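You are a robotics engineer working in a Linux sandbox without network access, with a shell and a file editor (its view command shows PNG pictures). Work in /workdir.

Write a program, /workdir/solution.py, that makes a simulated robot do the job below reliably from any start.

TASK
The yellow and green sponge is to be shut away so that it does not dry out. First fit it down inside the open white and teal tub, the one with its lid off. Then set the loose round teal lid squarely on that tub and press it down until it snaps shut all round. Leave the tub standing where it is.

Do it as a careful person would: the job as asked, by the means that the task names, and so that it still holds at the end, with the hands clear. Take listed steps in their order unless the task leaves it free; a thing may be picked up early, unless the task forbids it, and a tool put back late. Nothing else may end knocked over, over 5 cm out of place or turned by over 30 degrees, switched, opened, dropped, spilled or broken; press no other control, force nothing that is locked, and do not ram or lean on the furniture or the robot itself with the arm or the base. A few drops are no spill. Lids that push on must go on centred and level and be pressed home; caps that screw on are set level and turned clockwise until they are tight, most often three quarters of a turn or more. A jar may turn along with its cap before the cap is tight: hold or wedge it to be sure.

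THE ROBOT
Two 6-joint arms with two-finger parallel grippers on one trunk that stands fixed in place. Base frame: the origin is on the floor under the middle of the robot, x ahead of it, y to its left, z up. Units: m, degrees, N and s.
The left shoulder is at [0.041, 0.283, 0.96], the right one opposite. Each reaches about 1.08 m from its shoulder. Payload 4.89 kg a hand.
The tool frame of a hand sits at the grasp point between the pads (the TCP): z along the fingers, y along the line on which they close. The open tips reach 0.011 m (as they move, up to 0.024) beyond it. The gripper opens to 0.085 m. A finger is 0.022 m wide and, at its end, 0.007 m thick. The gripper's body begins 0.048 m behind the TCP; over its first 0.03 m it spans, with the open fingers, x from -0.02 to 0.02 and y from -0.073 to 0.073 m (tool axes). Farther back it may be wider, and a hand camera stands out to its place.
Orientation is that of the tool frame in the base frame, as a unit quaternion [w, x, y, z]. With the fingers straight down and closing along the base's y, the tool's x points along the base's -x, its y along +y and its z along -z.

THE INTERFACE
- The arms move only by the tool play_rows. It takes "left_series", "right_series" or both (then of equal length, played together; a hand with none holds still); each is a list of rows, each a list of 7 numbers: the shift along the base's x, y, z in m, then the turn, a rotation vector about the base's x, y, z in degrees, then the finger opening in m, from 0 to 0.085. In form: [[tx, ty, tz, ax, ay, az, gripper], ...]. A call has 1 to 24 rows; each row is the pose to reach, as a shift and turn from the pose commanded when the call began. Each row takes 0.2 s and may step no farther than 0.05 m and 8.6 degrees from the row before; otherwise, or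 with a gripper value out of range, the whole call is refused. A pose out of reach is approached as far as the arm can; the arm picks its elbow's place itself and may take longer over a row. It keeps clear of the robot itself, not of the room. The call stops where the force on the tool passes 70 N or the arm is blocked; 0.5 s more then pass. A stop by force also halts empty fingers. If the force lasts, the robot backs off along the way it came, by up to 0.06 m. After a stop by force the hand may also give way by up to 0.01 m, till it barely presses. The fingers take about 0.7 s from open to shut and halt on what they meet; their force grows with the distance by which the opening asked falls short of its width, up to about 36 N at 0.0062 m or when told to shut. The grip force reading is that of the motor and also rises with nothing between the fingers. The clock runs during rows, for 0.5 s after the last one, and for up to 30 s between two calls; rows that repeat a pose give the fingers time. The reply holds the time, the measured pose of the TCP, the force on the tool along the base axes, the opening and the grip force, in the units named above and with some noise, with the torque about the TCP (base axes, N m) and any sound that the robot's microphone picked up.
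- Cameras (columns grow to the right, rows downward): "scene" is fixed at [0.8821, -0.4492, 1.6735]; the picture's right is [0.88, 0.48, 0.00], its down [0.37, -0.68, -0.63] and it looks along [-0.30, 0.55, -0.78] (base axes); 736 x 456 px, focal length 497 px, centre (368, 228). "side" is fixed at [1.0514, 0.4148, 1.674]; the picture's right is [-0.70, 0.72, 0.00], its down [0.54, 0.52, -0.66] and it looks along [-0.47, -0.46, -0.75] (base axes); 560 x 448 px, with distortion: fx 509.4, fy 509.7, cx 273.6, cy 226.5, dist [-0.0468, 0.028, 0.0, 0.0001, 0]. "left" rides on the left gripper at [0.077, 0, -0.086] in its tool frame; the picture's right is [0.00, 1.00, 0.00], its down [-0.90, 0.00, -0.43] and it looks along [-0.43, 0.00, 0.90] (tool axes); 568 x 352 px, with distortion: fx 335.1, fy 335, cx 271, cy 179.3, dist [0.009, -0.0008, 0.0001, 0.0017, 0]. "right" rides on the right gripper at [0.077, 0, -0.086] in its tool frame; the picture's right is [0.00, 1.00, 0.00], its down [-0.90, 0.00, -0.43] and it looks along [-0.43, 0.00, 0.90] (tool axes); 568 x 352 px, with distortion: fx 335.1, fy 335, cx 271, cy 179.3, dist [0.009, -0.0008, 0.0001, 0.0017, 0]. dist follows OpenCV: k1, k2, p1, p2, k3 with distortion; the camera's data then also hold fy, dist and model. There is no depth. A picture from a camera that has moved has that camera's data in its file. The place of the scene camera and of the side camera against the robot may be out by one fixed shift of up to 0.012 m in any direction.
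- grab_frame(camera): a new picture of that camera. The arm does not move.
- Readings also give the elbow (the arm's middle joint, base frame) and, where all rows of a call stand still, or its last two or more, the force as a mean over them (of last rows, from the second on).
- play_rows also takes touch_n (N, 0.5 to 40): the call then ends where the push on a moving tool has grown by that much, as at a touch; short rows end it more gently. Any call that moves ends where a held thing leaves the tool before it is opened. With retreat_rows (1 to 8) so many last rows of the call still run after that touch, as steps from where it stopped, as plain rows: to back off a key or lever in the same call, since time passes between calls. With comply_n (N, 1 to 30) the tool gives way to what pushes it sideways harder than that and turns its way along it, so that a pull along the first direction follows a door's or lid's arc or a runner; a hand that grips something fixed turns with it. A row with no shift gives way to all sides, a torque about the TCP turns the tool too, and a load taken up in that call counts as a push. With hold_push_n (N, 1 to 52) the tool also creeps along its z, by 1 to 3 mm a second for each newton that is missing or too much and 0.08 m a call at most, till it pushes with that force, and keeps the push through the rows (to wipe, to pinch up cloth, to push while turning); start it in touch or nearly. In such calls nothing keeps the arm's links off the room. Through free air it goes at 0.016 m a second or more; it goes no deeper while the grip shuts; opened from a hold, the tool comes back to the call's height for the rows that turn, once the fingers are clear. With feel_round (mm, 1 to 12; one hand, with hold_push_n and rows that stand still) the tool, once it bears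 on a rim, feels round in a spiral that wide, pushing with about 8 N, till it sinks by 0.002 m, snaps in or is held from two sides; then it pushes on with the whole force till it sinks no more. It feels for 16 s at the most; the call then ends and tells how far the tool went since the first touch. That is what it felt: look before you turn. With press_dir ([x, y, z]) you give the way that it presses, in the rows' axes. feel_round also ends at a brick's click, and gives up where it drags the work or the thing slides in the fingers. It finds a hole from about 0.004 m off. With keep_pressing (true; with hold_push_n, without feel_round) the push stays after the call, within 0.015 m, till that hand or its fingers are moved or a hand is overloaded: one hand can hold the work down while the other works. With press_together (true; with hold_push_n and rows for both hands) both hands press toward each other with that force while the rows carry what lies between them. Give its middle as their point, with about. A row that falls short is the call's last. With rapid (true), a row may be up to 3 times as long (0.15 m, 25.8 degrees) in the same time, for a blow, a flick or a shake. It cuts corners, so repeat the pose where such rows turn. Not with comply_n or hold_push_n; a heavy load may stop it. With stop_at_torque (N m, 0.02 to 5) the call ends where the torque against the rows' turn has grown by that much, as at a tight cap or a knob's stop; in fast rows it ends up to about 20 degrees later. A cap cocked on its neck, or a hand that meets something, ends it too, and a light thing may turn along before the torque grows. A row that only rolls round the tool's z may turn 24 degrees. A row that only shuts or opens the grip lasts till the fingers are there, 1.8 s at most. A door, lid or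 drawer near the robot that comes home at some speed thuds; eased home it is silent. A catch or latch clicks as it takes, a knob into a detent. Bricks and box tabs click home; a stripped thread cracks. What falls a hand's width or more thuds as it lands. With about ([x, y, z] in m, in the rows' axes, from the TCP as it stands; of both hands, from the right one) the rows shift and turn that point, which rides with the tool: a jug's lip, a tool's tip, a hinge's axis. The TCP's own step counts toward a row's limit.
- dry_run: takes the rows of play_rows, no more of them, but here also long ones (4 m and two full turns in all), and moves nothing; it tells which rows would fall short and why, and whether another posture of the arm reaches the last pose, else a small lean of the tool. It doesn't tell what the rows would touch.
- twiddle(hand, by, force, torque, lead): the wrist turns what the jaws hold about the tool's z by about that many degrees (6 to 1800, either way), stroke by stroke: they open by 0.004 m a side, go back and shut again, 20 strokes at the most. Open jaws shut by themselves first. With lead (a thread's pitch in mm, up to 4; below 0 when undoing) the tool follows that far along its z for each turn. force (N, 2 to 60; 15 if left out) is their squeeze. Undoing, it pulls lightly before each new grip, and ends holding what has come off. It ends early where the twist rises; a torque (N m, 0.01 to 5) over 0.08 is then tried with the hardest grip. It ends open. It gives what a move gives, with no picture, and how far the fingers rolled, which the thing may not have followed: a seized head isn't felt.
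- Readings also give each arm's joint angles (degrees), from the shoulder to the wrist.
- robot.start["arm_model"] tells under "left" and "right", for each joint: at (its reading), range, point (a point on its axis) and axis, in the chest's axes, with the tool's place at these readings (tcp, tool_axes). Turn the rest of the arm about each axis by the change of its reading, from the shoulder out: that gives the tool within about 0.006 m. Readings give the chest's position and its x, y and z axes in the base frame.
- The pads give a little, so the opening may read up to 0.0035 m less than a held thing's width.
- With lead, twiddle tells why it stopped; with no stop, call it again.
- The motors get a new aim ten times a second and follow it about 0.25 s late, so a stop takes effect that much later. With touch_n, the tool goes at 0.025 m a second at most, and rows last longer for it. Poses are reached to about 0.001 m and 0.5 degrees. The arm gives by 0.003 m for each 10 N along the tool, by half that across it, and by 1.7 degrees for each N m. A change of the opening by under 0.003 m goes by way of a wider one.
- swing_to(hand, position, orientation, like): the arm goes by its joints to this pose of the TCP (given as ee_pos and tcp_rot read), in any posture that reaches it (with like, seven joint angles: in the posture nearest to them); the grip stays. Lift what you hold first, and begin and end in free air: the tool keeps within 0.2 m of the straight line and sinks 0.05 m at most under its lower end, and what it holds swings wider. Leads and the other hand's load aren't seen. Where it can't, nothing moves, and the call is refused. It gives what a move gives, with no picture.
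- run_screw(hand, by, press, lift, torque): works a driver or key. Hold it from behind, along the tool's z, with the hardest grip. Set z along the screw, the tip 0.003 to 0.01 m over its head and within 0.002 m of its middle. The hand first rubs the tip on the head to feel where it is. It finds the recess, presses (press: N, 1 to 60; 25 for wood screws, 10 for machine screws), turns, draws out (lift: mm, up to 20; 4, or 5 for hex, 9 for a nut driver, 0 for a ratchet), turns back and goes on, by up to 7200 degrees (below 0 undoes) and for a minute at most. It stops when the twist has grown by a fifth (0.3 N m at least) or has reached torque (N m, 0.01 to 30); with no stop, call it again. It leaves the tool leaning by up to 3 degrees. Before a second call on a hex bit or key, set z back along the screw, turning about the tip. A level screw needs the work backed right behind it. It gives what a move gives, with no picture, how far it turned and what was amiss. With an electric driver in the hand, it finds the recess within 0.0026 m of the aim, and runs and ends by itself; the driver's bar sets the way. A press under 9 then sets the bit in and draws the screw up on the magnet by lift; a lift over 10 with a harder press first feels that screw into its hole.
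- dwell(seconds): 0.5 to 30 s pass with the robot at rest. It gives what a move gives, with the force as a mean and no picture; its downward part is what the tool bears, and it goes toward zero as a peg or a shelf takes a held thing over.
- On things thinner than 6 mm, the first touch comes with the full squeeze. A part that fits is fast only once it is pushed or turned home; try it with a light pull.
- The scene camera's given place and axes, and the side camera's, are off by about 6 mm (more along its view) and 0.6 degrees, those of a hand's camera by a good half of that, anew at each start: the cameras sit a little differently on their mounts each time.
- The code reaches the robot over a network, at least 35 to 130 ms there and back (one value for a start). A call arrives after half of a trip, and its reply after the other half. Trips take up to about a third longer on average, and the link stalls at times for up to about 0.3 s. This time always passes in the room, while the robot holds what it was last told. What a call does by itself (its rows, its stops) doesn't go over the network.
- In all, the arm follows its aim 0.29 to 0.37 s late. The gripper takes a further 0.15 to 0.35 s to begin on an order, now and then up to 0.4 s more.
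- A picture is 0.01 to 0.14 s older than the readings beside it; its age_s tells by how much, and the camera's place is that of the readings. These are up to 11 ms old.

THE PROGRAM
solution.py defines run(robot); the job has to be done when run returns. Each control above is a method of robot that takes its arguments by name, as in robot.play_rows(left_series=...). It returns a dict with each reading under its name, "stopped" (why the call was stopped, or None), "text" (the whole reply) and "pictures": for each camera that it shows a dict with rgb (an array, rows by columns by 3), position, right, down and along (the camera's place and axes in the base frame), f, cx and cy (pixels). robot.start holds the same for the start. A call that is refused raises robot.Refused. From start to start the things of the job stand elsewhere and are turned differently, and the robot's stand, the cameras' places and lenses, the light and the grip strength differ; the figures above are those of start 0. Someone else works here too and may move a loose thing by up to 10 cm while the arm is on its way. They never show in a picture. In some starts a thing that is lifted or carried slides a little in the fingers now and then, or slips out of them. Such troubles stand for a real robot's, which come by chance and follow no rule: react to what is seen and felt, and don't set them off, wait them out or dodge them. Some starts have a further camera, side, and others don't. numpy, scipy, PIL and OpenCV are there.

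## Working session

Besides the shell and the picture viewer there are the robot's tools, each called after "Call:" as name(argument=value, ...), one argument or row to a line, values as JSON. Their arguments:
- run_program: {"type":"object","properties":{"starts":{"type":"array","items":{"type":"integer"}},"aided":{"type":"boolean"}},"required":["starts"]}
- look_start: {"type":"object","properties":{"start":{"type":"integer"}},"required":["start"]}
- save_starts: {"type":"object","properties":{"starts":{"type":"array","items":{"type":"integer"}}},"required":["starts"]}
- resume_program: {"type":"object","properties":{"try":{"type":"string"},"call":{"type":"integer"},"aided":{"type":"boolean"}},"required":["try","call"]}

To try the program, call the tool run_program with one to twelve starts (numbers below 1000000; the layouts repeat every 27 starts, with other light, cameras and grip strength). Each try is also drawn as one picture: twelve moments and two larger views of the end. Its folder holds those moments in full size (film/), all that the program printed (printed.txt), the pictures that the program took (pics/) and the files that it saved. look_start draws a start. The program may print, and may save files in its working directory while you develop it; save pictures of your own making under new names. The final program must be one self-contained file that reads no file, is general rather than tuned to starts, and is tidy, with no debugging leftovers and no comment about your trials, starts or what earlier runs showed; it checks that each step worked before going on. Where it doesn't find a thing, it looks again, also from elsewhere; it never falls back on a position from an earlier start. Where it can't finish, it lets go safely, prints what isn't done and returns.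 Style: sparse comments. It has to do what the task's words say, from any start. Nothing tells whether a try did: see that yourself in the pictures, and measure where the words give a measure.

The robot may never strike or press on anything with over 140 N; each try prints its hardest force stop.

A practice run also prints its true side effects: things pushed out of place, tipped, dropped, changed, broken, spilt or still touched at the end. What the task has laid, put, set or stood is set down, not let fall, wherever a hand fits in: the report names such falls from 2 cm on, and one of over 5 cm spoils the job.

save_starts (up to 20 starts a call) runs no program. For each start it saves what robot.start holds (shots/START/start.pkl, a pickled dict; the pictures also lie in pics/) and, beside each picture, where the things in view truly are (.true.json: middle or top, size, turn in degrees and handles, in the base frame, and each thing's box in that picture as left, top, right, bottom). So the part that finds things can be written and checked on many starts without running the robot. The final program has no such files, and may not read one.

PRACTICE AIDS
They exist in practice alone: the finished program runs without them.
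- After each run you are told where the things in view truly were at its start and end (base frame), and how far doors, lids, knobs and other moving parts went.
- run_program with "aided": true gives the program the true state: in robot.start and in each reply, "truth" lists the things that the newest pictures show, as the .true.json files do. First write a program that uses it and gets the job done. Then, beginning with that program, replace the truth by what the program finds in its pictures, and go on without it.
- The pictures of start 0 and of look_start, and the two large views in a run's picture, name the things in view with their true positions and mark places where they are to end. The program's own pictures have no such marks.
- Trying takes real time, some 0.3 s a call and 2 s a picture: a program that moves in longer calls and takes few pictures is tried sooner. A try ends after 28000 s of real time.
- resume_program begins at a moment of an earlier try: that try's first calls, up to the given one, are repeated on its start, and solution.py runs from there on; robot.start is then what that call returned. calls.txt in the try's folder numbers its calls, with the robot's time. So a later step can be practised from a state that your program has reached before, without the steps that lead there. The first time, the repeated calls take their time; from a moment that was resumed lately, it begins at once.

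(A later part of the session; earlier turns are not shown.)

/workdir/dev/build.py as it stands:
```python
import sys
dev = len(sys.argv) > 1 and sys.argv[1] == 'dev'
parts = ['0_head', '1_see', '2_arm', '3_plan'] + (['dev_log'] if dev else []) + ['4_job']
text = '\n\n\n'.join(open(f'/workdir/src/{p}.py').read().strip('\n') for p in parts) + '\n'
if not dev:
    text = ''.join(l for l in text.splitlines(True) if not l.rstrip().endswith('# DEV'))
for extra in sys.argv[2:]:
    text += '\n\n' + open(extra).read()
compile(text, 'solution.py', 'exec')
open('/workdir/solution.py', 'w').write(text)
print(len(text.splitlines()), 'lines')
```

```bash
cd /workdir && python3 dev/build.py && wc solution.py && sed -n 1,520p solution.py
```

```text
1478 lines
 1478  8915 72442 solution.py
"""Stand the sponge on end in the tub, then lay the lid on the tub and snap it shut.

The lid is wider than the gripper, so it is slid over the worktop's edge and pinched there.
"""
import itertools

import cv2
import numpy as np
from scipy.ndimage import map_coordinates
from scipy.optimize import least_squares, minimize
from scipy.spatial.transform import Rotation

# Sizes of the things and of the gripper, in metres.
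TUB_R, TUB_H = 0.052, 0.125
LID_R, LID_H = 0.0543, 0.0096
LABEL_R, LABEL_Z = 0.039, 0.0038
SPONGE = np.array([0.094, 0.064, 0.031])
RIM_INNER, RIM_OUTER = 0.0505, 0.052
OPEN, PAD_HALF = 0.085, 0.011

# The lid is drawn till its middle is LID_INSIDE behind the edge, pinched PINCH deep and carried CARRY above the rim.
LID_INSIDE, PINCH, CARRY = 0.019, 0.019, 0.05
PULL_OPENING, NUDGE_OPENING, PINCH_OPENING = 0.05, 0.06, 0.035
MOST_DROOP = 25

HANDS = ('left', 'right')
OTHER = {'left': 'right', 'right': 'left'}
UP = np.array([0.0, 0.0, 1.0])
DOWN = np.diag([-1.0, 1.0, -1.0])


class Trouble(Exception):
    """A step did not work out."""


# ---------------------------------------------------------------- geometry

def turn(axis, deg):
    return cv2.Rodrigues(np.asarray(axis, float) * np.radians(deg))[0]


def heading(deg):
    return np.array([np.cos(np.radians(deg)), np.sin(np.radians(deg)), 0.0])


def bearing(v):
    return float(np.degrees(np.arctan2(v[1], v[0])))


def wrap(deg):
    return (deg + 180.0) % 360.0 - 180.0


def flat(v):
    return np.array([v[0], v[1], 0.0])


def norm(v):
    return float(np.linalg.norm(v))


def unit(v):
    return v / max(norm(v), 1e-9)


def slant(v):
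    """The angle between a direction and the vertical."""
    return float(np.degrees(np.arccos(np.clip(unit(v)[2], -1, 1))))


def rotvec(R):
    return Rotation.from_matrix(R).as_rotvec(degrees=True)


def leaning(toward, tilt, roll=0.0):
    """Fingers down, tipped toward a bearing; with no roll the camera is on the lower side."""
    return turn(UP, toward) @ turn([0, 1, 0], -tilt) @ turn(UP, roll) @ DOWN


def level(toward, side=1):
    """Fingers level and closing vertically; the camera is on the left for side 1."""
    z, x = heading(toward), side * heading(toward + 90)
    return np.c_[x, np.cross(z, x), z]


def tip_reach(opening):
    """How far the fingertips stand out beyond the TCP."""
    return float(np.interp(opening, [0, 0.02, 0.04, 0.055, 0.07, OPEN],
                           [0.0238, 0.0235, 0.0221, 0.0199, 0.0163, 0.011]))


def drooped(p, R, droop):
    """The middle and the axes of a lid that hangs down by an angle from level fingers."""
    tilt = turn(np.cross(UP, R[:, 2]), droop)
    return p + R[:, 2] * 0.015 + tilt @ R[:, 2] * 0.046, tilt


def tcp_for_tips(point, R, opening):
    """The TCP that puts the lowest edge of the fingertips at a point."""
    low = -np.sign(R[2, 0]) * PAD_HALF if abs(R[2, 0]) > 0.02 else 0.0
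    return point - R @ [low, 0, tip_reach(opening)]


# ---------------------------------------------------------------- seeing

CAMERA_AT = np.array([0.077, 0.0, -0.086])
CAMERA_ALONG = np.array([-0.43, 0.0, 0.903])
CELL = 0.003
GRID_X, GRID_Y = np.meshgrid(np.arange(0.45, 1.25, CELL), np.arange(-0.75, 0.7, CELL), indexing='ij')


class View:
    """One picture with its camera and colour maps."""

    def __init__(self, picture):
        self.position = np.array(picture['position'], float)
        self.axes = np.array([picture[k] for k in ('right', 'down', 'along')], float)
        self.focal = np.array([picture['f'], picture.get('fy', picture['f'])])
        self.centre = np.array([picture['cx'], picture['cy']])
        self.dist = np.array(picture.get('dist', np.zeros(5)), float)
        rgb = np.asarray(picture['rgb'], np.float32)
        usable = (rgb.max(2) < 245) & (rgb.min(2) > 35) & (rgb.min(2) > 0.6 * rgb.max(2))
        if usable.any():
            rgb = rgb / np.median(rgb[usable] / rgb[usable][:, 1:2], axis=0)
        r, g, b = cv2.GaussianBlur(rgb, (0, 0), 0.7).transpose(2, 0, 1)
        self.grey = np.log(rgb.mean(2) + 10)
        self.red = np.log(rgb[..., 0] + 20)
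        self.teal = np.clip((np.minimum(g, b) - r - 1.2 * np.abs(g - b)) / (g + 12), 0, 1)
        self.green = (g - np.maximum(r, b)) / (g + 12)
        self.yellow = (np.minimum(r, g) - b - np.abs(r - g)) / (g + 12)
        self.clear = np.ones(g.shape, np.float32)

    def project(self, points):
        q = (np.asarray(points) - self.position) @ self.axes.T
        depth = np.maximum(q[..., 2], 1e-3)
        x, y = np.clip(q[..., 0] / depth, -2, 2), np.clip(q[..., 1] / depth, -2, 2)
        k1, k2, p1, p2, k3 = self.dist
        r2 = x * x + y * y
        k = 1 + r2 * (k1 + r2 * (k2 + r2 * k3))
        xy = np.stack([x * k + 2 * p1 * x * y + p2 * (r2 + 2 * x * x),
                       y * k + 2 * p2 * x * y + p1 * (r2 + 2 * y * y)], -1)
        return np.where(q[..., 2:] > 1e-3, xy * self.focal + self.centre, -1e4)

    def sample(self, image, uv):
        return map_coordinates(image, np.moveaxis(uv, -1, 0)[::-1], order=1)

    def from_above(self, images, z):
        """The images and the valid area, laid onto the level z of the worktop grid."""
        uv = self.project(np.stack([GRID_X, GRID_Y, np.full_like(GRID_X, z)], -1)).astype(np.float32)
        laid = [cv2.remap(im, uv, None, cv2.INTER_LINEAR) for im in [*images, self.clear]]
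        valid = cv2.erode((laid[-1] > 0.99).astype(np.float32), np.ones((5, 5)))
        return [im * valid for im in laid[:-1]] + [valid]

    def hide_fingers(self, p, R, opening):
        h, tip = opening / 2, tip_reach(opening) + 0.001
        for s in (1, -1):
            corners = [(x, s * y, z) for x in (-0.013, 0.014) for y, z in
                       ((h - 0.001, tip), (h + 0.012, tip), (h - 0.001, -0.05), (h + 0.018, -0.02), (h + 0.06, -0.05))]
            self.hide(p + np.array(corners) @ R.T)

    def hide(self, points):
        cv2.fillConvexPoly(self.clear, cv2.convexHull(self.project(points).astype(np.int32)), 0)


def camera_offset(view, p, R):
    """The hand camera's true place less its given one (tool axes), from the edges of the open fingers."""
    h, tip, root = OPEN / 2, tip_reach(OPEN), -0.0265
    edges = []
    for s in (1, -1):
        # Each edge: its two ends, and the side on which the picture is brighter.
        edges += [((0.011, s * (h + 0.0013), tip - 0.004), (0.011, s * (h + 0.0013), root + 0.003), (0, s, 0)),
                  ((0.011, s * (h + 0.0065), tip - 0.012), (0.011, s * (h + 0.0065), root + 0.003), (0, -s, 0)),
                  ((0.008, s * h, tip), (-0.008, s * h, tip), (0, 0, 1)),
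                  ((-0.011, s * h, tip - 0.004), (-0.011, s * h, tip - 0.022), (0, -s, 0)),
                  ((0.011, s * (h + 0.0023), root), (0.011, s * (h + 0.0055), root), (0, 0, 1))]
    a, b, bright = np.repeat(np.array(edges), 10, axis=0).transpose(1, 0, 2) @ R.T
    points = p + a + (b - a) * np.tile(np.linspace(0, 1, 10), len(edges))[:, None]
    uv = view.project(points)
    normal = (view.project(points + 0.01 * (b - a)) - uv)[:, ::-1] * [1, -1]
    normal *= np.sign(((view.project(points + 0.001 * bright) - uv) * normal).sum(1))[:, None]
    normal /= np.linalg.norm(normal, axis=1)[:, None]
    best = np.zeros(3)
    for count, step, blur in ((9, 0.0015, 2.0), (3, 0.0006, 2.0), (3, 0.0003, 0.8), (3, 0.0001, 0.8)):
        smooth = cv2.GaussianBlur(view.grey, (0, 0), blur)
        tries = best + step * np.array(list(itertools.product(range(-count, count + 1), repeat=3)))
        uv = view.project(points - (tries @ R.T)[:, None])
        slope = (view.sample(smooth, uv + 0.5 * normal) - view.sample(smooth, uv - 0.5 * normal)) * blur
        score = np.tanh(slope / 0.2).mean(1)
        best = tries[score.argmax()]
    return best, float(score.max())


def ring(inner, outer):
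    n = int(outer / CELL) + 1
    x, y = np.mgrid[-n:n + 1, -n:n + 1] * CELL
    r = np.hypot(x, y)
    weight = np.clip(np.minimum(r - inner, outer - r) / CELL + 0.5, 0, 1)
    return (weight / weight.sum()).astype(np.float32), np.arctan2(y, x).astype(np.float32)


def agree(scores):
    """The sum of the views' score maps, allowing for their cameras being a little off."""
    return sum(cv2.GaussianBlur(cv2.dilate(s, np.ones((5, 5))), (0, 0), 1.5) + 0.2 * s for s in scores)


def peaks(score, z, count=3):
    score, found = score.copy(), []
    for _ in range(count):
        i = np.unravel_index(score.argmax(), score.shape)
        found.append((float(score[i]), np.array([GRID_X[i], GRID_Y[i], z])))
        score[np.hypot(GRID_X - GRID_X[i], GRID_Y - GRID_Y[i]) < 0.05] = -np.inf
    return found


def spot_lid(views, z):
    """Likely places, with scores, of a teal ring of the lid's size at the level z."""
    scores = []
    for view in views:
        teal = view.from_above([np.minimum(view.teal / 0.25, 1)], z)[0]
        scores.append(cv2.filter2D(teal, -1, ring(0.04, 0.055)[0]) - cv2.filter2D(teal, -1, ring(0.063, 0.075)[0]))
    return peaks(agree(scores), z)


def spot_tub(views, z):
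    """Likely places, with scores, of a colourless round rim of the tub's size at the level z."""
    weight, angle = ring(TUB_R - 0.0035, TUB_R + 0.0015)
    scores = []
    for view in views:
        grey, teal, valid = view.from_above([view.grey, np.minimum(view.teal / 0.25, 1)], z)
        inner = cv2.erode(valid, np.ones((3, 3)))
        gx, gy = cv2.Sobel(grey, -1, 0, 1) / 8 * inner, cv2.Sobel(grey, -1, 1, 0) / 8 * inner
        power = gx * gx + gy * gy + 0.03 ** 2
        scores.append(cv2.filter2D((gx * gx - gy * gy) / power, -1, weight * np.cos(2 * angle))
                      + cv2.filter2D(2 * gx * gy / power, -1, weight * np.sin(2 * angle))
                      - cv2.filter2D(teal, -1, ring(0, TUB_R)[0]))
    return peaks(agree(scores), z)


def spot_sponge(views, z):
    """Likely places, with scores, of a green and yellow patch of the sponge's size."""
    scores = []
    for view in views:
        mask = view.from_above([sponge_colours(view).max(0)], z)[0]
        scores.append(cv2.filter2D(mask, -1, ring(0, 0.035)[0]) - cv2.filter2D(mask, -1, ring(0.08, 0.1)[0]))
    return peaks(agree(scores), z)


def spot_edge(views, z, behind):
    """The worktop's front edge, as a point and the direction into the worktop: the first long line before a thing."""
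    back, aside = np.meshgrid(np.arange(0.0, 0.4, 0.002), np.arange(-0.5, 0.3, 0.01), indexing='ij')

    def lines(angle):
        points = np.r_[behind[:2], z] - back[..., None] * heading(angle) + aside[..., None] * heading(angle + 90)
        total = 0
        for view in views:
            uv = view.project(points)
            grey, valid = view.sample(view.grey, uv), view.sample(view.clear, uv) > 0.99
            step = np.tanh((grey[2:] - grey[:-2]) / 0.12) * (valid[2:] & valid[:-2])
            line = np.abs(step.mean(1)).astype(np.float32)[:, None] ** 2
            total = total + cv2.dilate(line, np.ones((7, 1))) + 0.5 * line
        return total.ravel()

    angle = max(np.arange(-20, 20.1, 0.5), key=lambda a: lines(a).mean())
    strength = lines(angle)
    first = np.argmax(strength > 0.25 * strength.max())
    at = first + strength[first:first + 8].argmax()
    return np.r_[behind[:2], z] - back[at + 1, 0] * heading(angle), heading(angle)


def circle(centre, radius, R=np.eye(3), count=72):
    a = np.linspace(0, 2 * np.pi, count, endpoint=False)
    return centre + (np.c_[np.cos(a), np.sin(a), 0 * a] * np.reshape(radius, (-1, 1))) @ R.T


def hidden_share(eye, points, balls):
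    """The share of the points that the balls hide from an eye."""
    rays, centres = (points - eye)[:, None], balls[:, :3] - eye
    t = np.clip((rays * centres).sum(2) / (rays * rays).sum(2), 0, 1)
    return float((np.linalg.norm(rays * t[..., None] - centres, axis=2) < balls[:, 3]).any(1).mean())


def fit_outlines(view, outlines, x0, spread, searches):
    """Fit closed outlines to picture edges. outlines(x) lists (points, image, sign of the outward step, least step).

    Returns the parameters and, for each outline, the share of it that lies on an edge.
    """
    x = np.array(x0, float)
    for search in searches:
        offsets = np.arange(-search - 1, search + 1.01, 0.5)
        marks, normals, strong = [], [], []
        for points, image, sign, least in outlines(x):
            uv = view.project(points)
            normal = (np.roll(uv, -1, 0) - np.roll(uv, 1, 0))[:, ::-1] * [1, -1]
            normal *= np.sign(((uv - uv.mean(0)) * normal).sum()) / (np.linalg.norm(normal, axis=1)[:, None] + 1e-9)
            across = uv[:, None] + offsets[:, None] * normal[:, None]
            along = normal[:, None, ::-1] * [1, -1]
            profile = sum(view.sample(image, across + k * along) for k in (-1.2, 0, 1.2)) / 3
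            seen = view.sample(view.clear, across) > 0.99
            step = (profile[:, 4:] - profile[:, :-4]) * (seen[:, 4:] & seen[:, :-4])
            step = np.maximum(step * sign, 0) if sign else np.abs(step)
            at = offsets[2:-2]
            top = (step * (1 - 0.5 * (at / search) ** 2)).argmax(1)
            near = step ** 2 * (np.abs(at - at[top][:, None]) <= 1.01) + 1e-12
            marks.append(uv + normal * ((near * at).sum(1) / near.sum(1))[:, None])
            normals.append(normal)
            strong.append(step[np.arange(len(top)), top] > least)
        marks, normals, strong = np.vstack(marks), np.vstack(normals), np.concatenate(strong)

        def misses(x):
            miss = ((view.project(np.vstack([o[0] for o in outlines(x)])) - marks) * normals).sum(1) * strong
            soft = max(search / 6, 0.5)
            return np.r_[np.sign(miss) * soft * np.sqrt(np.log1p((miss / soft) ** 2)), 4 * (x - x0) / spread]

        x = least_squares(misses, x, x_scale=spread, max_nfev=20).x
    hits = strong & (np.abs(misses(x)[:len(strong)]) < 0.7)
    return x, hits.reshape(len(outlines(x)), -1).mean(1)


def fit_rim(view, guess, z_spread=0.004):
    """The middle of the tub's rim, and the share of the rim that was seen."""
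    toward = circle(0, 1.0) @ flat(view.position - guess)
    radius = np.where(toward > TUB_R, RIM_INNER, RIM_OUTER)
    fits = [fit_outlines(view, lambda x: [(circle(x, radius), view.grey, 0, 0.04)], guess + [dx, dy, 0],
                         np.array([0.05, 0.05, z_spread]), (10, 5, 2.5, 2.5))
            for dx, dy in ((0, 0), (0.007, 0), (-0.007, 0), (0, 0.007), (0, -0.007))]
    x, share = max(fits, key=lambda f: f[1][0])
    return x, float(share[0])


def fit_lid(view, guess, z_spread, tilt_spread, lean=(0, 0)):
    """The lid's middle and its normal, and the shares of its outline and of its label's that were seen."""
    near = (circle(0, 1.0) @ flat(view.position - guess) > LID_R)[:, None]
    size = int(0.0025 * view.focal[0] / norm(guess - view.position)) // 2 * 2 + 3
    label = cv2.morphologyEx(view.red, cv2.MORPH_CLOSE, cv2.getStructuringElement(cv2.MORPH_ELLIPSE, (size, size)))

    def outlines(x):
        R = turn([x[3], x[4], 0], 1)
        outer = circle(x[:3], LID_R, R) + R[:, 2] * np.where(near, -1, 1) * (LID_H / 2 - 0.0005)
        return [(outer, view.teal, -1, 0.04), (circle(x[:3] + R[:, 2] * LABEL_Z, LABEL_R, R), label, -1, 0.12)]

    x, shares = fit_outlines(view, outlines, np.r_[guess, lean],
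                             np.array([0.05, 0.05, z_spread, tilt_spread, tilt_spread]), (18, 12, 6, 3, 2.5))
    return x[:3], turn([x[3], x[4], 0], 1)[:, 2], shares


def fit_droop(view, p, R):
    """The angle by which the lid hangs down from the level fingers, seen from the side by that hand's camera."""
    teal = np.minimum(view.teal / 0.2, 1)

    def match(droop):
        centre, tilt = drooped(p, R, droop)
        uv = view.project(np.vstack([circle(centre + tilt[:, 2] * h, LID_R, tilt) for h in (-LID_H / 2, LID_H / 2)]))
        inside = cv2.fillConvexPoly(np.zeros_like(teal), cv2.convexHull(uv.astype(np.int32)), 1)
        around = cv2.dilate(inside, np.ones((21, 21))) - inside
        within, without = (np.average(teal, weights=part * view.clear + 1e-9) for part in (inside, around))
        return within - without

    return max(range(0, 91, 3), key=match)


def sponge_colours(view):
    green = np.clip((view.green - 0.1) / 0.08, 0, 1)
    return np.array([green, np.clip((view.yellow - 0.24) / 0.08, 0, 1) * (1 - green)])


def sponge_at_mouth(view, rim):
    """The areas of sponge seen within the tub's mouth and round about it, in square metres."""
    x, y = np.mgrid[-0.09:0.09:0.001, -0.09:0.09:0.001]
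    uv = view.project(rim + np.stack([x, y, 0 * x], -1))
    seen = view.sample(sponge_colours(view).max(0) * view.clear, uv) > 0.5
    beyond = np.hypot(x, y) - TUB_R
    return [float((seen & part).sum() * 1e-6) for part in (beyond < -0.004, beyond > 0.004)]


def sponge_layers():
    """Corner points of the green and of the yellow layer."""
    x, y, z = SPONGE / 2
    outline = [(sx * (x - a), sy * (y - b)) for sx in (1, -1) for sy in (1, -1) for a, b in ((0, 0.006), (0.006, 0))]
    return [np.array([(*o, h) for o in outline for h in heights]) for heights in ((z - 0.007, z), (-z, z - 0.007))]


def fit_sponge(view, guess, table):
    """The resting sponge's middle and axes, and how well its shape explains the colours."""
    corner = view.project(guess)
    half = int(0.1 * view.focal[0] / norm(guess - view.position))
    scale = min(1.0, 70 / half)
    crop = np.array([[scale, 0, scale * (half - corner[0])], [0, scale, scale * (half - corner[1])]])
    size = (int(2 * half * scale),) * 2
    green, yellow, clear = [cv2.warpAffine(im, crop, size) for im in (*sponge_colours(view), view.clear)]
    green, yellow, layers = green * clear, yellow * clear, sponge_layers()

    def placed(x, rest):
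        frame = turn(UP, 1000 * x[2]) @ rest
        return np.array([x[0], x[1], table + np.abs(frame[2]) @ SPONGE / 2]), frame

    def mismatch(x, rest):
        centre, frame = placed(x, rest)
        drawn = np.zeros((2, *size), np.uint8)
        front = int((view.position - centre) @ frame[:, 2] < layers[0][0, 2])
        for i in (0, 1):
            uv = view.project(centre + layers[i] @ frame.T) * scale + crop[:, 2]
            cv2.fillConvexPoly(drawn[i], cv2.convexHull((uv * 16).astype(np.int32)), 255, cv2.LINE_AA, 4)
        drawn = drawn.astype(np.float32) / 255 * clear
        drawn[1 - front] *= 1 - drawn[front]
        common = (drawn[0] * green + drawn[1] * yellow).sum()
        return 1 - common / (drawn.sum() + green.sum() + yellow.sum() - common + 1e-6)

    fits = []
    for tipped, span in (([0, 0, 0], 180), ([180, 0, 0], 180), ([90, 0, 0], 360), ([0, 90, 0], 360)):
        rest = turn(tipped, 1)
        x = min((np.r_[guess[:2], yaw / 1000] for yaw in range(0, span, 15)), key=lambda x: mismatch(x, rest))
        for step in (0.012, 0.004):
            fit = minimize(mismatch, x, args=(rest,), method='Nelder-Mead', options=dict(
                initial_simplex=x + step * np.r_[np.zeros((1, 3)), np.eye(3)], xatol=2e-4, fatol=1e-3))
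            x = fit.x
        fits.append((1 - fit.fun, *placed(x, rest)))
        if fits[-1][0] > 0.85:
            break
    match, centre, frame = max(fits, key=lambda f: f[0])
    return centre, frame, float(match)


# ---------------------------------------------------------------- arms

class Arm:
    """Kinematics of one arm and a coarse body of balls."""

    def __init__(self, start, hand):
        model = start['arm_model'][hand]
        origin, axes = np.array(start['chest position']), np.array(start['chest axes'])
        self.used = [i for i, a in enumerate(model['axis']) if norm(a) > 0.5]
        self.at = np.array(model['at'])[self.used]
        self.range = np.array(model['range'])[self.used]
        self.points = np.array(model['point'])[self.used] @ axes + origin
        self.axes = np.array(model['axis'])[self.used] @ axes
        self.axes /= np.linalg.norm(self.axes, axis=1)[:, None]
        self.tcp = np.array(model['tcp']) @ axes + origin
        self.tool = Rotation.from_matrix(axes.T @ np.array(model['tool_axes']).T).as_matrix()
        self.base = self.points[0]
        self.side = np.sign(self.base[1])

    def forward(self, q):
        R, t, points, axes = np.eye(3), np.zeros(3), [], []
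        for axis, point, angle in zip(self.axes, self.points, q - self.at):
            points.append(R @ point + t)
            axes.append(R @ axis)
            S = turn(axis, angle)
            t, R = t + R @ (point - S @ point), R @ S
        return R @ self.tcp + t, R @ self.tool, np.array(points), np.array(axes)

    def solve(self, p, R, flipped=False):
        """Joint angles for a pose, well inside the limits, or None."""
        if norm(p - 0.24 * R[:, 2] - self.base) > 0.93:
            return None
        q = np.array([-self.side * bearing(p - self.base), 30, 80, 110, 90, 0.0])
        if flipped:
            q[3:5] = 30, -90
        R0 = self.forward(q)[1]
        x = R0.T @ R[:, 0]
        q[5] = bearing(x) * np.sign(R0[:, 2] @ self.forward(q)[3][5])
        for _ in range(30):
            p1, R1, points, axes = self.forward(q)
            error = np.r_[p - p1, 0.3 * cv2.Rodrigues(R @ R1.T)[0].ravel()]
            if norm(error) < 2e-4:
                q[5] = wrap(q[5])
                inside = np.all((q > self.range[:, 0] + 4) & (q < self.range[:, 1] - 4))
                bent = q[2] > 14 and 25 < (-q[4] if flipped else q[4]) < 155
                return q if inside and bent else None
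            J = np.r_[np.cross(axes, p1 - points).T, 0.3 * axes.T]
            step = np.degrees(np.linalg.solve(J.T @ J + 1e-4 * np.eye(6), J.T @ error))
            q = q + step * min(1.0, 25 / np.abs(step).max())
            q[2] = max(q[2], 5.0)
        return None

    def balls(self, q, opening, load=()):
        """Rows of x, y, z, radius; the last two are the fingertips. load lists more balls, in tool axes."""
        p, R, points, axes = self.forward(q)
        elbow, wrist1, wrist2 = points[2:5]
        wrist3 = p - 0.242 * R[:, 2]
        links = [(elbow + (wrist1 - elbow) * t, 0.055) for t in np.linspace(0, 1, 7)]
        links += [((wrist1 + wrist2) / 2, 0.05), (wrist2, 0.058), (wrist2 - 0.03 * axes[4], 0.05)]
        y = opening / 2
        hand = [(0, 0, -0.27, 0.045), (0, 0, -0.242, 0.052), (0, 0, -0.19, 0.045), (0, 0, -0.14, 0.042),
                (0, 0, -0.1, 0.04), (0.077, 0, -0.1, 0.027), (0, 0.05, -0.062, 0.023), (0, -0.05, -0.062, 0.023),
                (0, y + 0.017, -0.032, 0.018), (0, -y - 0.017, -0.032, 0.018),
                (0, y + 0.003, tip_reach(opening) - 0.011, 0.011), (0, -y - 0.003, tip_reach(opening) - 0.011, 0.011)]
        links += [((wrist2 + wrist3) / 2, 0.045)] + [(p + R @ b[:3], b[3]) for b in [*load, *hand]]
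        return np.array([[*c, r] for c, r in links])


class Body:
    """The robot's moves and readings."""

    def __init__(self, robot):
        self.robot, self.reply = robot, robot.start
        self.arm = {h: Arm(robot.start, h) for h in HANDS}
        self.opening = {h: OPEN for h in HANDS}
        self.load = {h: () for h in HANDS}
        self.mount = {h: (np.zeros(3), 0.0) for h in HANDS}
        self.fixed_cameras = [c for c in robot.start['pictures'] if c not in HANDS]
        self.last_view = None
        for hand in HANDS:
            self.view(hand, robot.start)

    def view(self, camera, reply):
        view = View(reply['pictures'][camera])
        if camera in HANDS:
            p, R = self.pose(camera)
            if self.mount[camera][1] < 0.55 and self.width(camera) > OPEN - 0.001:
                self.mount[camera] = max(self.mount[camera], camera_offset(view, p, R), key=lambda m: m[1])
            view.position += R @ self.mount[camera][0]
            view.hide_fingers(p, R, self.width(camera))
        return view

    def look(self, camera):
        self.last_view = self.view(camera, self.robot.grab_frame(camera=camera))
        return self.last_view

    def pose(self, hand):
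        w, x, y, z = self.reply[hand + '_tcp_rot']
```

```bash
cd /workdir && sed -n 520,1000p solution.py
```

```text
        w, x, y, z = self.reply[hand + '_tcp_rot']
        return np.array(self.reply[hand + '_ee_pos']), Rotation.from_quat([x, y, z, w]).as_matrix()

    def joints(self, hand):
        return np.array(self.reply[hand + '_joint angles'])[self.arm[hand].used]

    def flipped(self, hand):
        return self.joints(hand)[4] < 0

    def width(self, hand):
        return self.reply[hand + '_gripper_width']

    def holds(self, hand):
        """Whether the fingers still squeeze what they took."""
        if self.reply[hand + '_grip_force'] < 2.5 or self.width(hand) < 0.0015:
            self.load[hand] = ()
        return bool(self.load[hand])

    def take_lid(self, hand, droop):
        """Count the pinched lid as part of the hand."""
        p, R = self.pose(hand)
        centre, tilt = drooped(p, R, droop)
        self.load[hand] = [(*(R.T @ (k - p)), 0.022) for k in circle(centre, 0.032, tilt, count=6)]

    def balls(self, hand, q=None, opening=None):
        q = self.joints(hand) if q is None else q
        return self.arm[hand].balls(q, self.opening[hand] if opening is None else opening, self.load[hand])

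    def heard(self, sound):
        return any(line.startswith('heard') and sound in line for line in self.reply['text'].splitlines())

    def play(self, hand, rows, **options):
        rows = [[float(v) for v in row] for row in rows]
        self.reply = self.robot.play_rows(**{hand + '_series': rows}, **options)
        return not self.reply['stopped']

    def follow(self, hand, poses, settle=2, **options):
        """Pass through the poses, one a row. False if something stopped the move."""
        p0, R0 = self.pose(hand)
        poses = list(poses) + [poses[-1]] * settle
        for i in range(0, len(poses), 24):
            part = poses[i:i + 24]
            rows = [[*(p - p0), *rotvec(R @ R0.T), self.opening[hand]] for p, R in part]
            if not self.play(hand, rows, **options):
                return False
            p0, R0 = part[-1]
        return True

    def line(self, hand, p, R=None, step=0.025, **options):
        p0, R0 = self.pose(hand)
        spin = np.zeros(3) if R is None else rotvec(R @ R0.T)
        n = int(max(norm(p - p0) / step, norm(spin) / 6)) + 1
        poses = [(p0 + (p - p0) * t, turn(spin, t) @ R0) for t in np.arange(1, n + 1) / n]
        return self.follow(hand, poses, **options)

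    def shift(self, hand, by, **options):
        return self.line(hand, self.pose(hand)[0] + by, **options)

    def touch(self, hand, p, force=2.5, step=0.003):
        """Go toward p; True if something was met on the way."""
        return not self.line(hand, p, step=step, settle=1, touch_n=force)

    def grip(self, hand, opening, rows=1, settle=2):
        if opening == self.opening[hand]:
            return
        steps = np.linspace(self.opening[hand], opening, rows + 1)[1:]
        self.opening[hand] = opening
        self.play(hand, [[0] * 6 + [g] for g in list(steps) + [opening] * settle])

    def path(self, hand, q0, q1):
        """Joint angles row by row from q0 to q1, easing in and out."""
        arm = self.arm[hand]
        poses = [arm.forward(q0 + (q1 - q0) * t)[:2] for t in np.linspace(0, 1, 9)]
        pace = max(max(norm(b[0] - a[0]) / 0.04, norm(rotvec(b[1] @ a[1].T)) / 7.5)
                   for a, b in zip(poses, poses[1:]))
        n = int(pace * 8 * 1.25) + 2
        speed = np.minimum(1.0, (np.minimum(np.arange(n), np.arange(n)[::-1]) + 0.5) / max(0.2 * n, 0.5))
        return [q0 + (q1 - q0) * t for t in np.cumsum(speed) / speed.sum()]

    def sweep(self, hand, q, **options):
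        arm, q0 = self.arm[hand], self.joints(hand)
        return self.follow(hand, [arm.forward(k)[:2] for k in self.path(hand, q0, q)], **options)

    def swing(self, hand, q):
        arm = self.arm[hand]
        p, R = arm.forward(q)[:2]
        x, y, z, w = Rotation.from_matrix(R).as_quat()
        like = np.zeros(7)
        like[arm.used] = q
        self.reply = self.robot.swing_to(hand=hand, position=p.tolist(), like=like.tolist(),
                                         orientation=[float(v) for v in (w, x, y, z)])


# ---------------------------------------------------------------- planning

class Planner:
    """Knows the worktop and the tub, and finds poses and ways that keep clear of them."""

    def __init__(self, body):
        self.body = body
        self.table = None
        self.edge_point, self.inward = None, None
        self.tub = None

    def depth(self, p):
        """How far behind the worktop's front edge p lies."""
        return (np.asarray(p)[..., :3] - self.edge_point) @ self.inward

    def by_distance(self, p):
        return sorted(HANDS, key=lambda h: norm(p - self.body.arm[h].base))

    def gaps(self, hand, q, opening=None, skip=0):
        """The least gaps to the worktop and to the tub; skip leaves out the last balls."""
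        balls = self.body.balls(hand, q, opening)
        balls = balls[:len(balls) - skip]
        gaps = np.ones((2, len(balls)))
        if self.table is not None:
            gaps[0] = np.hypot(np.maximum(balls[:, 2] - self.table, 0), np.maximum(-self.depth(balls), 0))
        if self.tub is not None:
            out = np.linalg.norm(balls[:, :2] - self.tub[:2], axis=1) - LID_R
            gaps[1] = np.hypot(np.maximum(out, 0), np.maximum(balls[:, 2] - self.tub[2] - LID_H, 0))
        return (gaps - balls[:, 3]).min(1)

    def fits(self, hand, qs, opening, worktop, tub=-1.0, skip=0):
        """Whether all these postures exist and keep the given gaps."""
        return all(q is not None and np.all(self.gaps(hand, q, opening, skip) > (worktop, tub)) for q in qs)

    def apart(self, hand, q, theirs=None):
        """The least gap to the other arm."""
        a, b = self.body.balls(hand, q), self.body.balls(OTHER[hand], theirs)
        return float((np.linalg.norm(a[:, None, :3] - b[:, :3], axis=2) - a[:, 3:] - b[:, 3]).min())

    def home(self, hand, flipped=False):
        arm = self.body.arm[hand]
        return arm.solve(arm.base + [0.44, -0.06 * arm.side, 0.23], level(0, arm.side) if flipped else DOWN, flipped)

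    def lookout(self, hand, attempt):
        """A posture that overlooks the worktop, another one at each attempt."""
        arm = self.body.arm[hand]
        x, y, yaw = ((0.54, 0.2, 0), (0.66, 0.1, 30), (0.58, 0.0, -20))[attempt % 3]
        return arm.solve(arm.base + [x, -y * arm.side, 0.29], leaning(-yaw * arm.side, 0))

    def raised(self, hand, q, height):
        """The same tool axes at a height above the tub's rim; a stretched arm gains the height by drawing back."""
        arm = self.body.arm[hand]
        p, R = arm.forward(q)[:2]
        if self.tub is None or p[2] > self.tub[2] + height:
            return q
        p[2] = self.tub[2] + height
        found = (arm.solve(p - back * unit(flat(p - arm.base)), R, q[4] < 0) for back in np.arange(0, 0.2, 0.03))
        return next((k for k in found if k is not None), q)

    def open_above(self, hand, q, opening):
        """Whether the hand can come down to this posture past the tub."""
        return self.fits(hand, [q, self.raised(hand, q, -0.02), self.raised(hand, q, 0.03)], opening, 0, 0.01)

    def free_way(self, hand, q0, q1, slack):
        ends = np.min([(0.045, 0.028), self.gaps(hand, q0), self.gaps(hand, q1)], axis=0)
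        room, gap = ends - np.maximum(slack * ends, 0.003), min(0.03, self.apart(hand, q0) - 0.003)
        return all(np.all(self.gaps(hand, q) >= room) and self.apart(hand, q) >= gap for q in np.linspace(q0, q1, 16))

    def route(self, hand, q):
        """Postures that lead to q, or None. Low poses are left and entered vertically."""
        q0 = self.body.joints(hand)
        heights = ((-0.02, -0.02), (0.14, -0.02), (-0.02, 0.14), (0.14, 0.14), (0.22, 0.22))
        for slack, (height, lower) in itertools.product((0, 0.5), heights):
            up, over = self.raised(hand, q0, height), self.raised(hand, q, lower)
            routes = [[up, over, q]]
            if height > 0.2 and not self.body.load[hand]:
                routes.append([up, np.r_[self.home(hand, q[4] < 0)[:5], (q0[5] + q[5]) / 2], over, q])
            for route in routes:
                if all(self.free_way(hand, a, b, slack) for a, b in zip([q0] + route, route)):
                    return [k for k in route[:-1] if min(norm(k - q0), norm(k - q)) > 1] + [q]
        return None

    def travel(self, hand, q, make_room=True):
        """Go to a posture through free air. The move ends early if the hand loses its load."""
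        body, other = self.body, OTHER[hand]
        if q is None:
            raise Trouble(f'a pose is out of reach for the {hand} arm')
        make_room = make_room and not body.load[other]
        if body.flipped(hand) != (q[4] < 0):
            self.park(hand, make_room)
            if make_room and self.apart(hand, body.joints(hand)) < 0.2:
                self.park(other, make_room=False)
            body.swing(hand, self.home(hand, q[4] < 0))
        route = self.route(hand, q)
        if route is None and make_room:
            self.park(other, make_room=False)
            route = self.route(hand, q)
        if route is None:
            raise Trouble(f'the {hand} arm found no free way')
        loaded = body.load[hand]
        if not all(body.sweep(hand, k, settle=2 * (k is q)) for k in route) and (not loaded or body.holds(hand)):
            raise Trouble(f'the {hand} arm was stopped on its way')

    def park(self, hand, make_room=True):
        q = self.home(hand, self.body.flipped(hand))
        if np.abs(q - self.body.joints(hand)).max() > 3:
            self.travel(hand, q, make_room)

    def viewpoints(self, hand, target, distance, busy=()):
        """Postures from which the hand's camera sees the target, the best first.

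        busy lists postures of the other arm to keep clear of; the first is the one to see past.
        """
        arm, now = self.body.arm[hand], self.body.joints(hand)
        radial = bearing(target - arm.base)
        options = [(swing, tilt, roll) for swing in (0, -30, 30, -60, 60)
                   for tilt, roll in ((0, 0), (12, 0), (24, 0), (36, 0), (35, 180), (50, 180), (65, 180))]
        options += [(0, 0, 90), (0, 0, -90)]
        found = []
        for (swing, tilt, roll), far in itertools.product(options, (1, 1.25)):
            R = leaning(radial + swing, tilt, roll)
            sight = R @ turn([0, 1, 0], 7) @ CAMERA_ALONG
            eye = target - sight * distance * far
            q = arm.solve(eye - R @ CAMERA_AT, R)
            if not self.fits(hand, [q], OPEN, 0.025, 0.025) or any(self.apart(hand, q, k) < 0.035 for k in busy):
                continue
            cost = slant(-sight) + 0.15 * abs(swing) + 0.08 * abs(q[5] - now[5]) + 60 * (far - 1)
            if busy:
                cost += 80 * hidden_share(eye, circle(target, TUB_R, count=24), self.body.balls(OTHER[hand], busy[0]))
            found.append((cost, q, sight))
        chosen = []
        for _, q, sight in sorted(found, key=lambda f: f[0]):
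            if all(sight @ other < 0.97 for _, other in chosen):
                chosen.append((q, sight))
        return [q for q, _ in chosen]

    def sponge_grasps(self, hand, centre, frame):
        """Grips on one end of the sponge, leaning along it. frame holds its axes, longest first."""
        arm = self.body.arm[hand]
        standing = abs(frame[2, 0]) > 0.7
        across = 2 if abs(frame[2, 2]) < 0.7 else 1
        opening, held = min(OPEN, SPONGE[across] + 0.03), 0.48 * SPONGE[across]
        height = np.abs(frame[2]) @ SPONGE
        along = unit(flat(frame[:, 1] if standing else frame[:, 0]))
        for u, tilt, roll in itertools.product((along, -along), range(0, 61, 10), (180, 0)):
            R = leaning(bearing(u), tilt, roll)
            if standing:
                tips = centre + UP * (height / 2 - 0.02)
            else:
                tips = centre - u * (SPONGE[0] / 2 - 0.018 - 0.008 * np.sin(np.radians(tilt)))
                tips[2] = self.table + max(height - 0.028, 0.004 + PAD_HALF * np.sin(np.radians(tilt)))
            p = tips - R[:, 2] * tip_reach(held)
            before = p - R[:, 2] * 0.045 + UP * 0.025
            qs = [arm.solve(k, R) for k in (p, before, p + UP * 0.04)]
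            if any(q is None for q in qs):
                continue
            gap = min(self.gaps(hand, q, opening, skip=2).min() for q in qs)
            balls = arm.balls(qs[0], opening)
            tips_clear = np.linalg.norm(balls[-2:, :2] - self.tub[:2], axis=1).min() > TUB_R + 0.015
            if gap < 0.008 or not tips_clear or not self.open_above(hand, qs[1], opening):
                continue
            # Unknown things stand toward the back of the worktop, so low parts of the arm stay in front.
            low = balls[balls[:, 2] - balls[:, 3] < self.table + 0.12]
            behind = (self.depth(low) + low[:, 3]).max() - self.depth(centre)
            yield dict(hand=hand, p=p, R=R, before=before, q=qs[1], opening=opening, held=held,
                       free=SPONGE[across] + 0.004, centre=R.T @ (centre - p), frame=R.T @ frame,
                       axis=R.T @ (-UP if standing else u),
                       cost=600 * max(0.03 - gap, 0) + 300 * max(behind - 0.06, 0))

    def insertion(self, grasp):
        """The pose that holds the gripped sponge most nearly upright in the tub, or None."""
        hand = grasp['hand']
        arm = self.body.arm[hand]
        radial = bearing(self.tub - arm.base)
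        options = []
        for swing, tilt, roll in itertools.product((0, -18, 18), range(0, 46, 5), (0, 180)):
            R = leaning(radial + swing, tilt, roll)
            askew = slant(-R @ grasp['axis'])
            if askew <= 35:
                options.append((0.6 * max(askew - 12, 0) + 0.4 * tilt + 0.03 * abs(swing), radial + swing, R))
        box = np.array(list(itertools.product((-0.5, 0.5), repeat=3))) * SPONGE
        corners = grasp['centre'] + box @ grasp['frame'].T
        tip, outside = tip_reach(grasp['free']), grasp['free'] / 2 + 0.014
        fingers = [(x, outside, tip - back) for x in (-0.009, 0.009) for back in np.arange(0.008, 0.04, 0.002)]
        for cost, toward, R in sorted(options, key=lambda o: o[0]):
            shifts = np.arange(-0.05, 0.05, 0.001)[:, None] * heading(toward)
            points = np.vstack([corners, fingers]) @ R.T
            # Go as deep as the opened fingers still fit.
            for depth in np.arange(0.024, 0.011, -0.002):
                rim = R[2, 2] * tip + depth
                radii = np.linalg.norm((points[points[:, 2] < rim] + shifts[:, None])[..., :2], axis=2).max(1)
                if radii.min() < RIM_INNER - 0.001:
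                    break
            p = self.tub + shifts[radii.argmin()] - UP * rim
            low_end = R @ (grasp['centre'] + grasp['axis'] * SPONGE[0] / 2)
            above = self.tub - flat(low_end) + UP * (0.02 - points[:, 2].min())
            qs = [arm.solve(k, R) for k in (above, p)]
            if self.fits(hand, qs, grasp['free'], 0.01):
                return dict(p=p, R=R, above=above, qs=qs, cost=cost)
        return None

    def sponge_move(self, centre, frame):
        """The cheapest grip, the insertion that goes with it (None where none does) and their cost."""
        best = (None, None, np.inf)
        for hand in self.by_distance(centre):
            for grasp in self.sponge_grasps(hand, centre, frame):
                insertion = self.insertion(grasp)
                cost = grasp['cost'] + (insertion['cost'] if insertion else 100)
                if cost < best[2]:
                    best = (grasp, insertion, cost)
            if best[2] < 15:
                break
        return best

    def better_place(self, grasp, centre, frame, cost):
        """A pose that lays the gripped sponge down where moving it into the tub costs clearly less, or None."""
        hand = grasp['hand']
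        arm = self.body.arm[hand]
        place = self.beside_tub(centre - self.inward * max(self.depth(centre) - 0.09, 0), arm.side, 0.17)
        best, least = None, cost - 8
        for yaw, flip in itertools.product((-25, 25), (0, 180)):
            spin = turn(UP, bearing(place - arm.base) + yaw + flip - bearing(frame[:, 0]))
            p, R = place + spin @ (grasp['p'] - centre), spin @ grasp['R']
            qs = [arm.solve(k, R) for k in (p, p + UP * 0.04)]
            if self.fits(hand, qs, OPEN, 0.008, 0.008, skip=2):
                cost = self.sponge_move(place, spin @ frame)[2]
                if cost < least:
                    best, least = (p, R), cost
        return best

    def pinch(self, hand, lid, face_up=True):
        """Level poses for the overhanging lid: one to look from, one in front of it and one round its edge."""
        arm = self.body.arm[hand]
        for swing in (0, 15, -15):
            R = level(bearing(self.inward) + swing * arm.side, arm.side if face_up else -arm.side)
            p = lid - R[:, 2] * (LID_R - PINCH + tip_reach(0.01))
            front = p - R[:, 2] * 0.04
            qs = [arm.solve(k, R, True) for k in (front + UP * 0.09, front, p)]
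            if self.fits(hand, qs, PINCH_OPENING, 0.005, 0.005, skip=2):
                return dict(p=p, R=R, front=front, q=qs[0])
        return None

    def pull(self, hand, lid):
        """Poses that draw the lid with two fingertips from behind till it overhangs the edge, or None."""
        arm = self.body.arm[hand]
        options = []
        for angle, tilt, roll in itertools.product(range(-45, 46, 15), range(0, 41, 10), (0, 180)):
            back = turn(UP, angle) @ self.inward
            goal = lid - back * (self.depth(lid) - LID_INSIDE) / (back @ self.inward)
            way = np.linspace(lid, goal, 8)
            room = np.linalg.norm((way - self.tub)[1:, :2], axis=1).min() - LID_R - TUB_R
            if room > 0.005:
                options.append((0.3 * abs(angle) + 0.6 * tilt + 0.05 * roll + 400 * max(0.06 - room, 0),
                                back, goal, leaning(bearing(back), tilt, roll)))
        for _, back, goal, R in sorted(options, key=lambda o: o[0]):
            # The fingers' near edges meet the lid's top edge.
            lean = np.radians(slant(-R[:, 2]))
            reach = np.sqrt(LID_R ** 2 - (PULL_OPENING / 2) ** 2) + 0.006 * np.tan(lean) + PAD_HALF * (lean < 0.02)
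            start, end = (tcp_for_tips(np.r_[(k + back * (reach + more))[:2], self.table], R, PULL_OPENING)
                          for k, more in ((lid, 0.012), (goal, 0)))
            qs = [arm.solve(k, R) for k in (start + UP * 0.05, *np.linspace(start, end, 7))]
            if (self.fits(hand, qs, PULL_OPENING, 0.012, 0.01, skip=2) and self.open_above(hand, qs[0], PULL_OPENING)
                    and any(self.pinch(h, goal) for h in HANDS)):
                return dict(start=start, end=end, R=R, back=back, goal=goal, q=qs[0])
        return None

    def beside_tub(self, p, side, distance):
        """p moved along the worktop's edge, to the left for side 1, till it is that far to the side of the tub."""
        sideways = np.cross(UP, self.inward) * side
        return p + sideways * max(distance - (p - self.tub) @ sideways, 0)

    def drag(self, hand, thing):
        """Poses that slide a thing by its top to the side of the tub, or else toward the edge; or None."""
        arm = self.body.arm[hand]
        goal = self.beside_tub(thing, 1 if np.cross(self.inward, thing - self.tub)[2] > 0 else -1, 0.18)
        goal = goal + self.inward * max(0.04 - self.depth(goal), 0)
        if norm(goal - thing) < 0.02:
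            goal = thing - self.inward * (self.depth(thing) - 0.06)
        contact = thing + unit(flat(thing - self.tub)) * 0.012 + UP * (thing[2] - self.table)
        contact = contact + self.inward * max(0.015 - self.depth(contact), 0)
        for tilt, swing, roll in itertools.product(range(0, 46, 9), (0, -30, 30, -60, 60), (0, 180, 90, -90)):
            R = leaning(bearing(thing - arm.base) + swing, tilt, roll)
            start = tcp_for_tips(contact, R, 0)
            qs = [arm.solve(k, R) for k in (start + UP * 0.04, *np.linspace(start, start + goal - thing, 5))]
            if self.fits(hand, qs, 0, 0.012, 0.01, skip=2) and self.open_above(hand, qs[0], 0):
                return dict(start=start, by=goal - thing, q=qs[0])
        return None

    def laying(self, hand):
        """The level tool axes for bringing the lid onto the tub, and the posture there."""
        arm = self.body.arm[hand]
        radial = bearing(self.tub - arm.base)
        for swing in (0, 15, -15, 30, -30):
            R = level(radial + swing * arm.side, arm.side)
            qs = [arm.solve(self.tub - R[:, 2] * back + UP * up, R, True)
                  for back, up in ((0.07, 0), (0.13, 0), (0.08, 0.04))]
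            if self.fits(hand, qs, 0.03, 0.015):
                return R, qs[0]
        raise Trouble('the tub is out of reach for the lid')

    def nudge(self, lid, beyond):
        """Poses for two fingertips that push the lid's edge till the lid is over the tub's middle, or None."""
        off = flat(self.tub - lid)
        reach = np.sqrt(LID_R ** 2 - (NUDGE_OPENING / 2) ** 2)
        finger = np.array(list(itertools.product(np.linspace(-PAD_HALF, PAD_HALF, 12), [0],
                                                 tip_reach(NUDGE_OPENING) - np.arange(0, 0.03, 0.002))))
        leans = [(90, 180), *itertools.product((0, 15, -15, 30, -30, -45), (0, 180))]
        hands = sorted(self.by_distance(self.tub), key=lambda h: not self.body.flipped(h))
        for aside, (tilt, roll), hand in itertools.product((0, 15, -15, 30, -30, 45, -45), leans, hands):
            way = heading(bearing(off) + aside)
            R = leaning(bearing(way), tilt, roll)
            points = finger @ R.T
            low = points[:, 2].min()
            front = (points[points[:, 2] < low + 0.012] @ way).max()
            end = self.tub - way * (reach + front - beyond) - UP * (low + 0.007)
            # The lid's near edge rises as it comes in, and so do the fingers.
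            start = end - way * (norm(off) + beyond + 0.008) - UP * 0.004
            before = start - way * 0.02 if tilt == 90 else start + UP * 0.04
            qs = [self.body.arm[hand].solve(k, R, tilt == 90) for k in (before, start, end)]
            if self.fits(hand, qs, NUDGE_OPENING, 0.015, 0.004, skip=2):
                return dict(hand=hand, before=before, start=start, end=end, qs=qs)
        return None

    def pressing(self, spread):
        """The hand and the tool axes that reach all over the tub's mouth with the least lean."""
        for tilt, hand in itertools.product(range(0, 46, 5), sorted(self.by_distance(self.tub), key=self.body.flipped)):
            arm = self.body.arm[hand]
            out = unit(flat(self.tub - arm.base))
            R = leaning(bearing(out), tilt)
            qs = [arm.solve(tcp_for_tips(self.tub + k, R, 0), R) for k in (UP * 0.055, out * spread + UP * 0.02)]
            if all(q is not None for q in qs):
                return hand, R, qs[0]
        raise Trouble('the tub is out of reach from above')


# ---------------------------------------------------------------- finding things

class Finder:
    """Keeps the places of the sponge, the lid and the tub up to date."""

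    def __init__(self, body, plan):
        self.body, self.plan = body, plan
        self.sponge, self.sponge_frame = None, None
        self.lid, self.lid_normal, self.face_up = None, UP, True

    def free_hands(self):
        return [h for h in HANDS if not self.body.load[h]]

    def survey(self, attempt):
        for hand in self.free_hands():
            self.plan.travel(hand, self.plan.lookout(hand, attempt))
        return [self.body.look(camera) for camera in self.body.fixed_cameras + self.free_hands()]

    def map_worktop(self):
        """First places of everything; the level at which the pictures agree on the lid is the worktop's."""
        plan = self.plan
        for attempt in range(3):
            views = self.survey(attempt)
            score, self.lid = max((spot_lid(views, z)[0] for z in np.arange(0.6, 1.08, 0.012)), key=lambda f: f[0])
            if score > 1.0:
                break
        else:
            raise Trouble('the lid was not found')
        plan.table = self.lid[2] - LID_H / 2
        plan.edge_point, plan.inward = spot_edge(views, plan.table, self.lid)
        plan.tub = self.spot('tub', views)[0]
        self.find('tub', z_spread=0.05)
        plan.table = plan.tub[2] - TUB_H
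        plan.edge_point, plan.inward = spot_edge(views, plan.table, self.lid)
        self.sponge, self.lid = self.spot('sponge', views)[0], self.spot('lid', views)[0]

    def spot(self, thing, views):
        """Likely places of a thing, the best first."""
        table = self.plan.table
        if thing == 'tub':
            found = spot_tub(views, table + TUB_H)
        elif thing == 'sponge':
            found = spot_sponge(views, table + SPONGE[2])
        else:
            found = spot_lid(views, table + LID_H / 2) + spot_lid(views, table + TUB_H)[:1]
        found.sort(key=lambda f: -f[0])
        return [p for score, p in found if score > 0.6 * found[0][0]] or [found[0][1]]

    def hide_tub(self, view):
        view.hide(np.vstack([circle(self.plan.tub - UP * h, TUB_R + 0.002) for h in (0, TUB_H)]))

    def measure_tub(self, view, guess, z_spread=0.001):
        rim, share = fit_rim(view, guess, z_spread)
```

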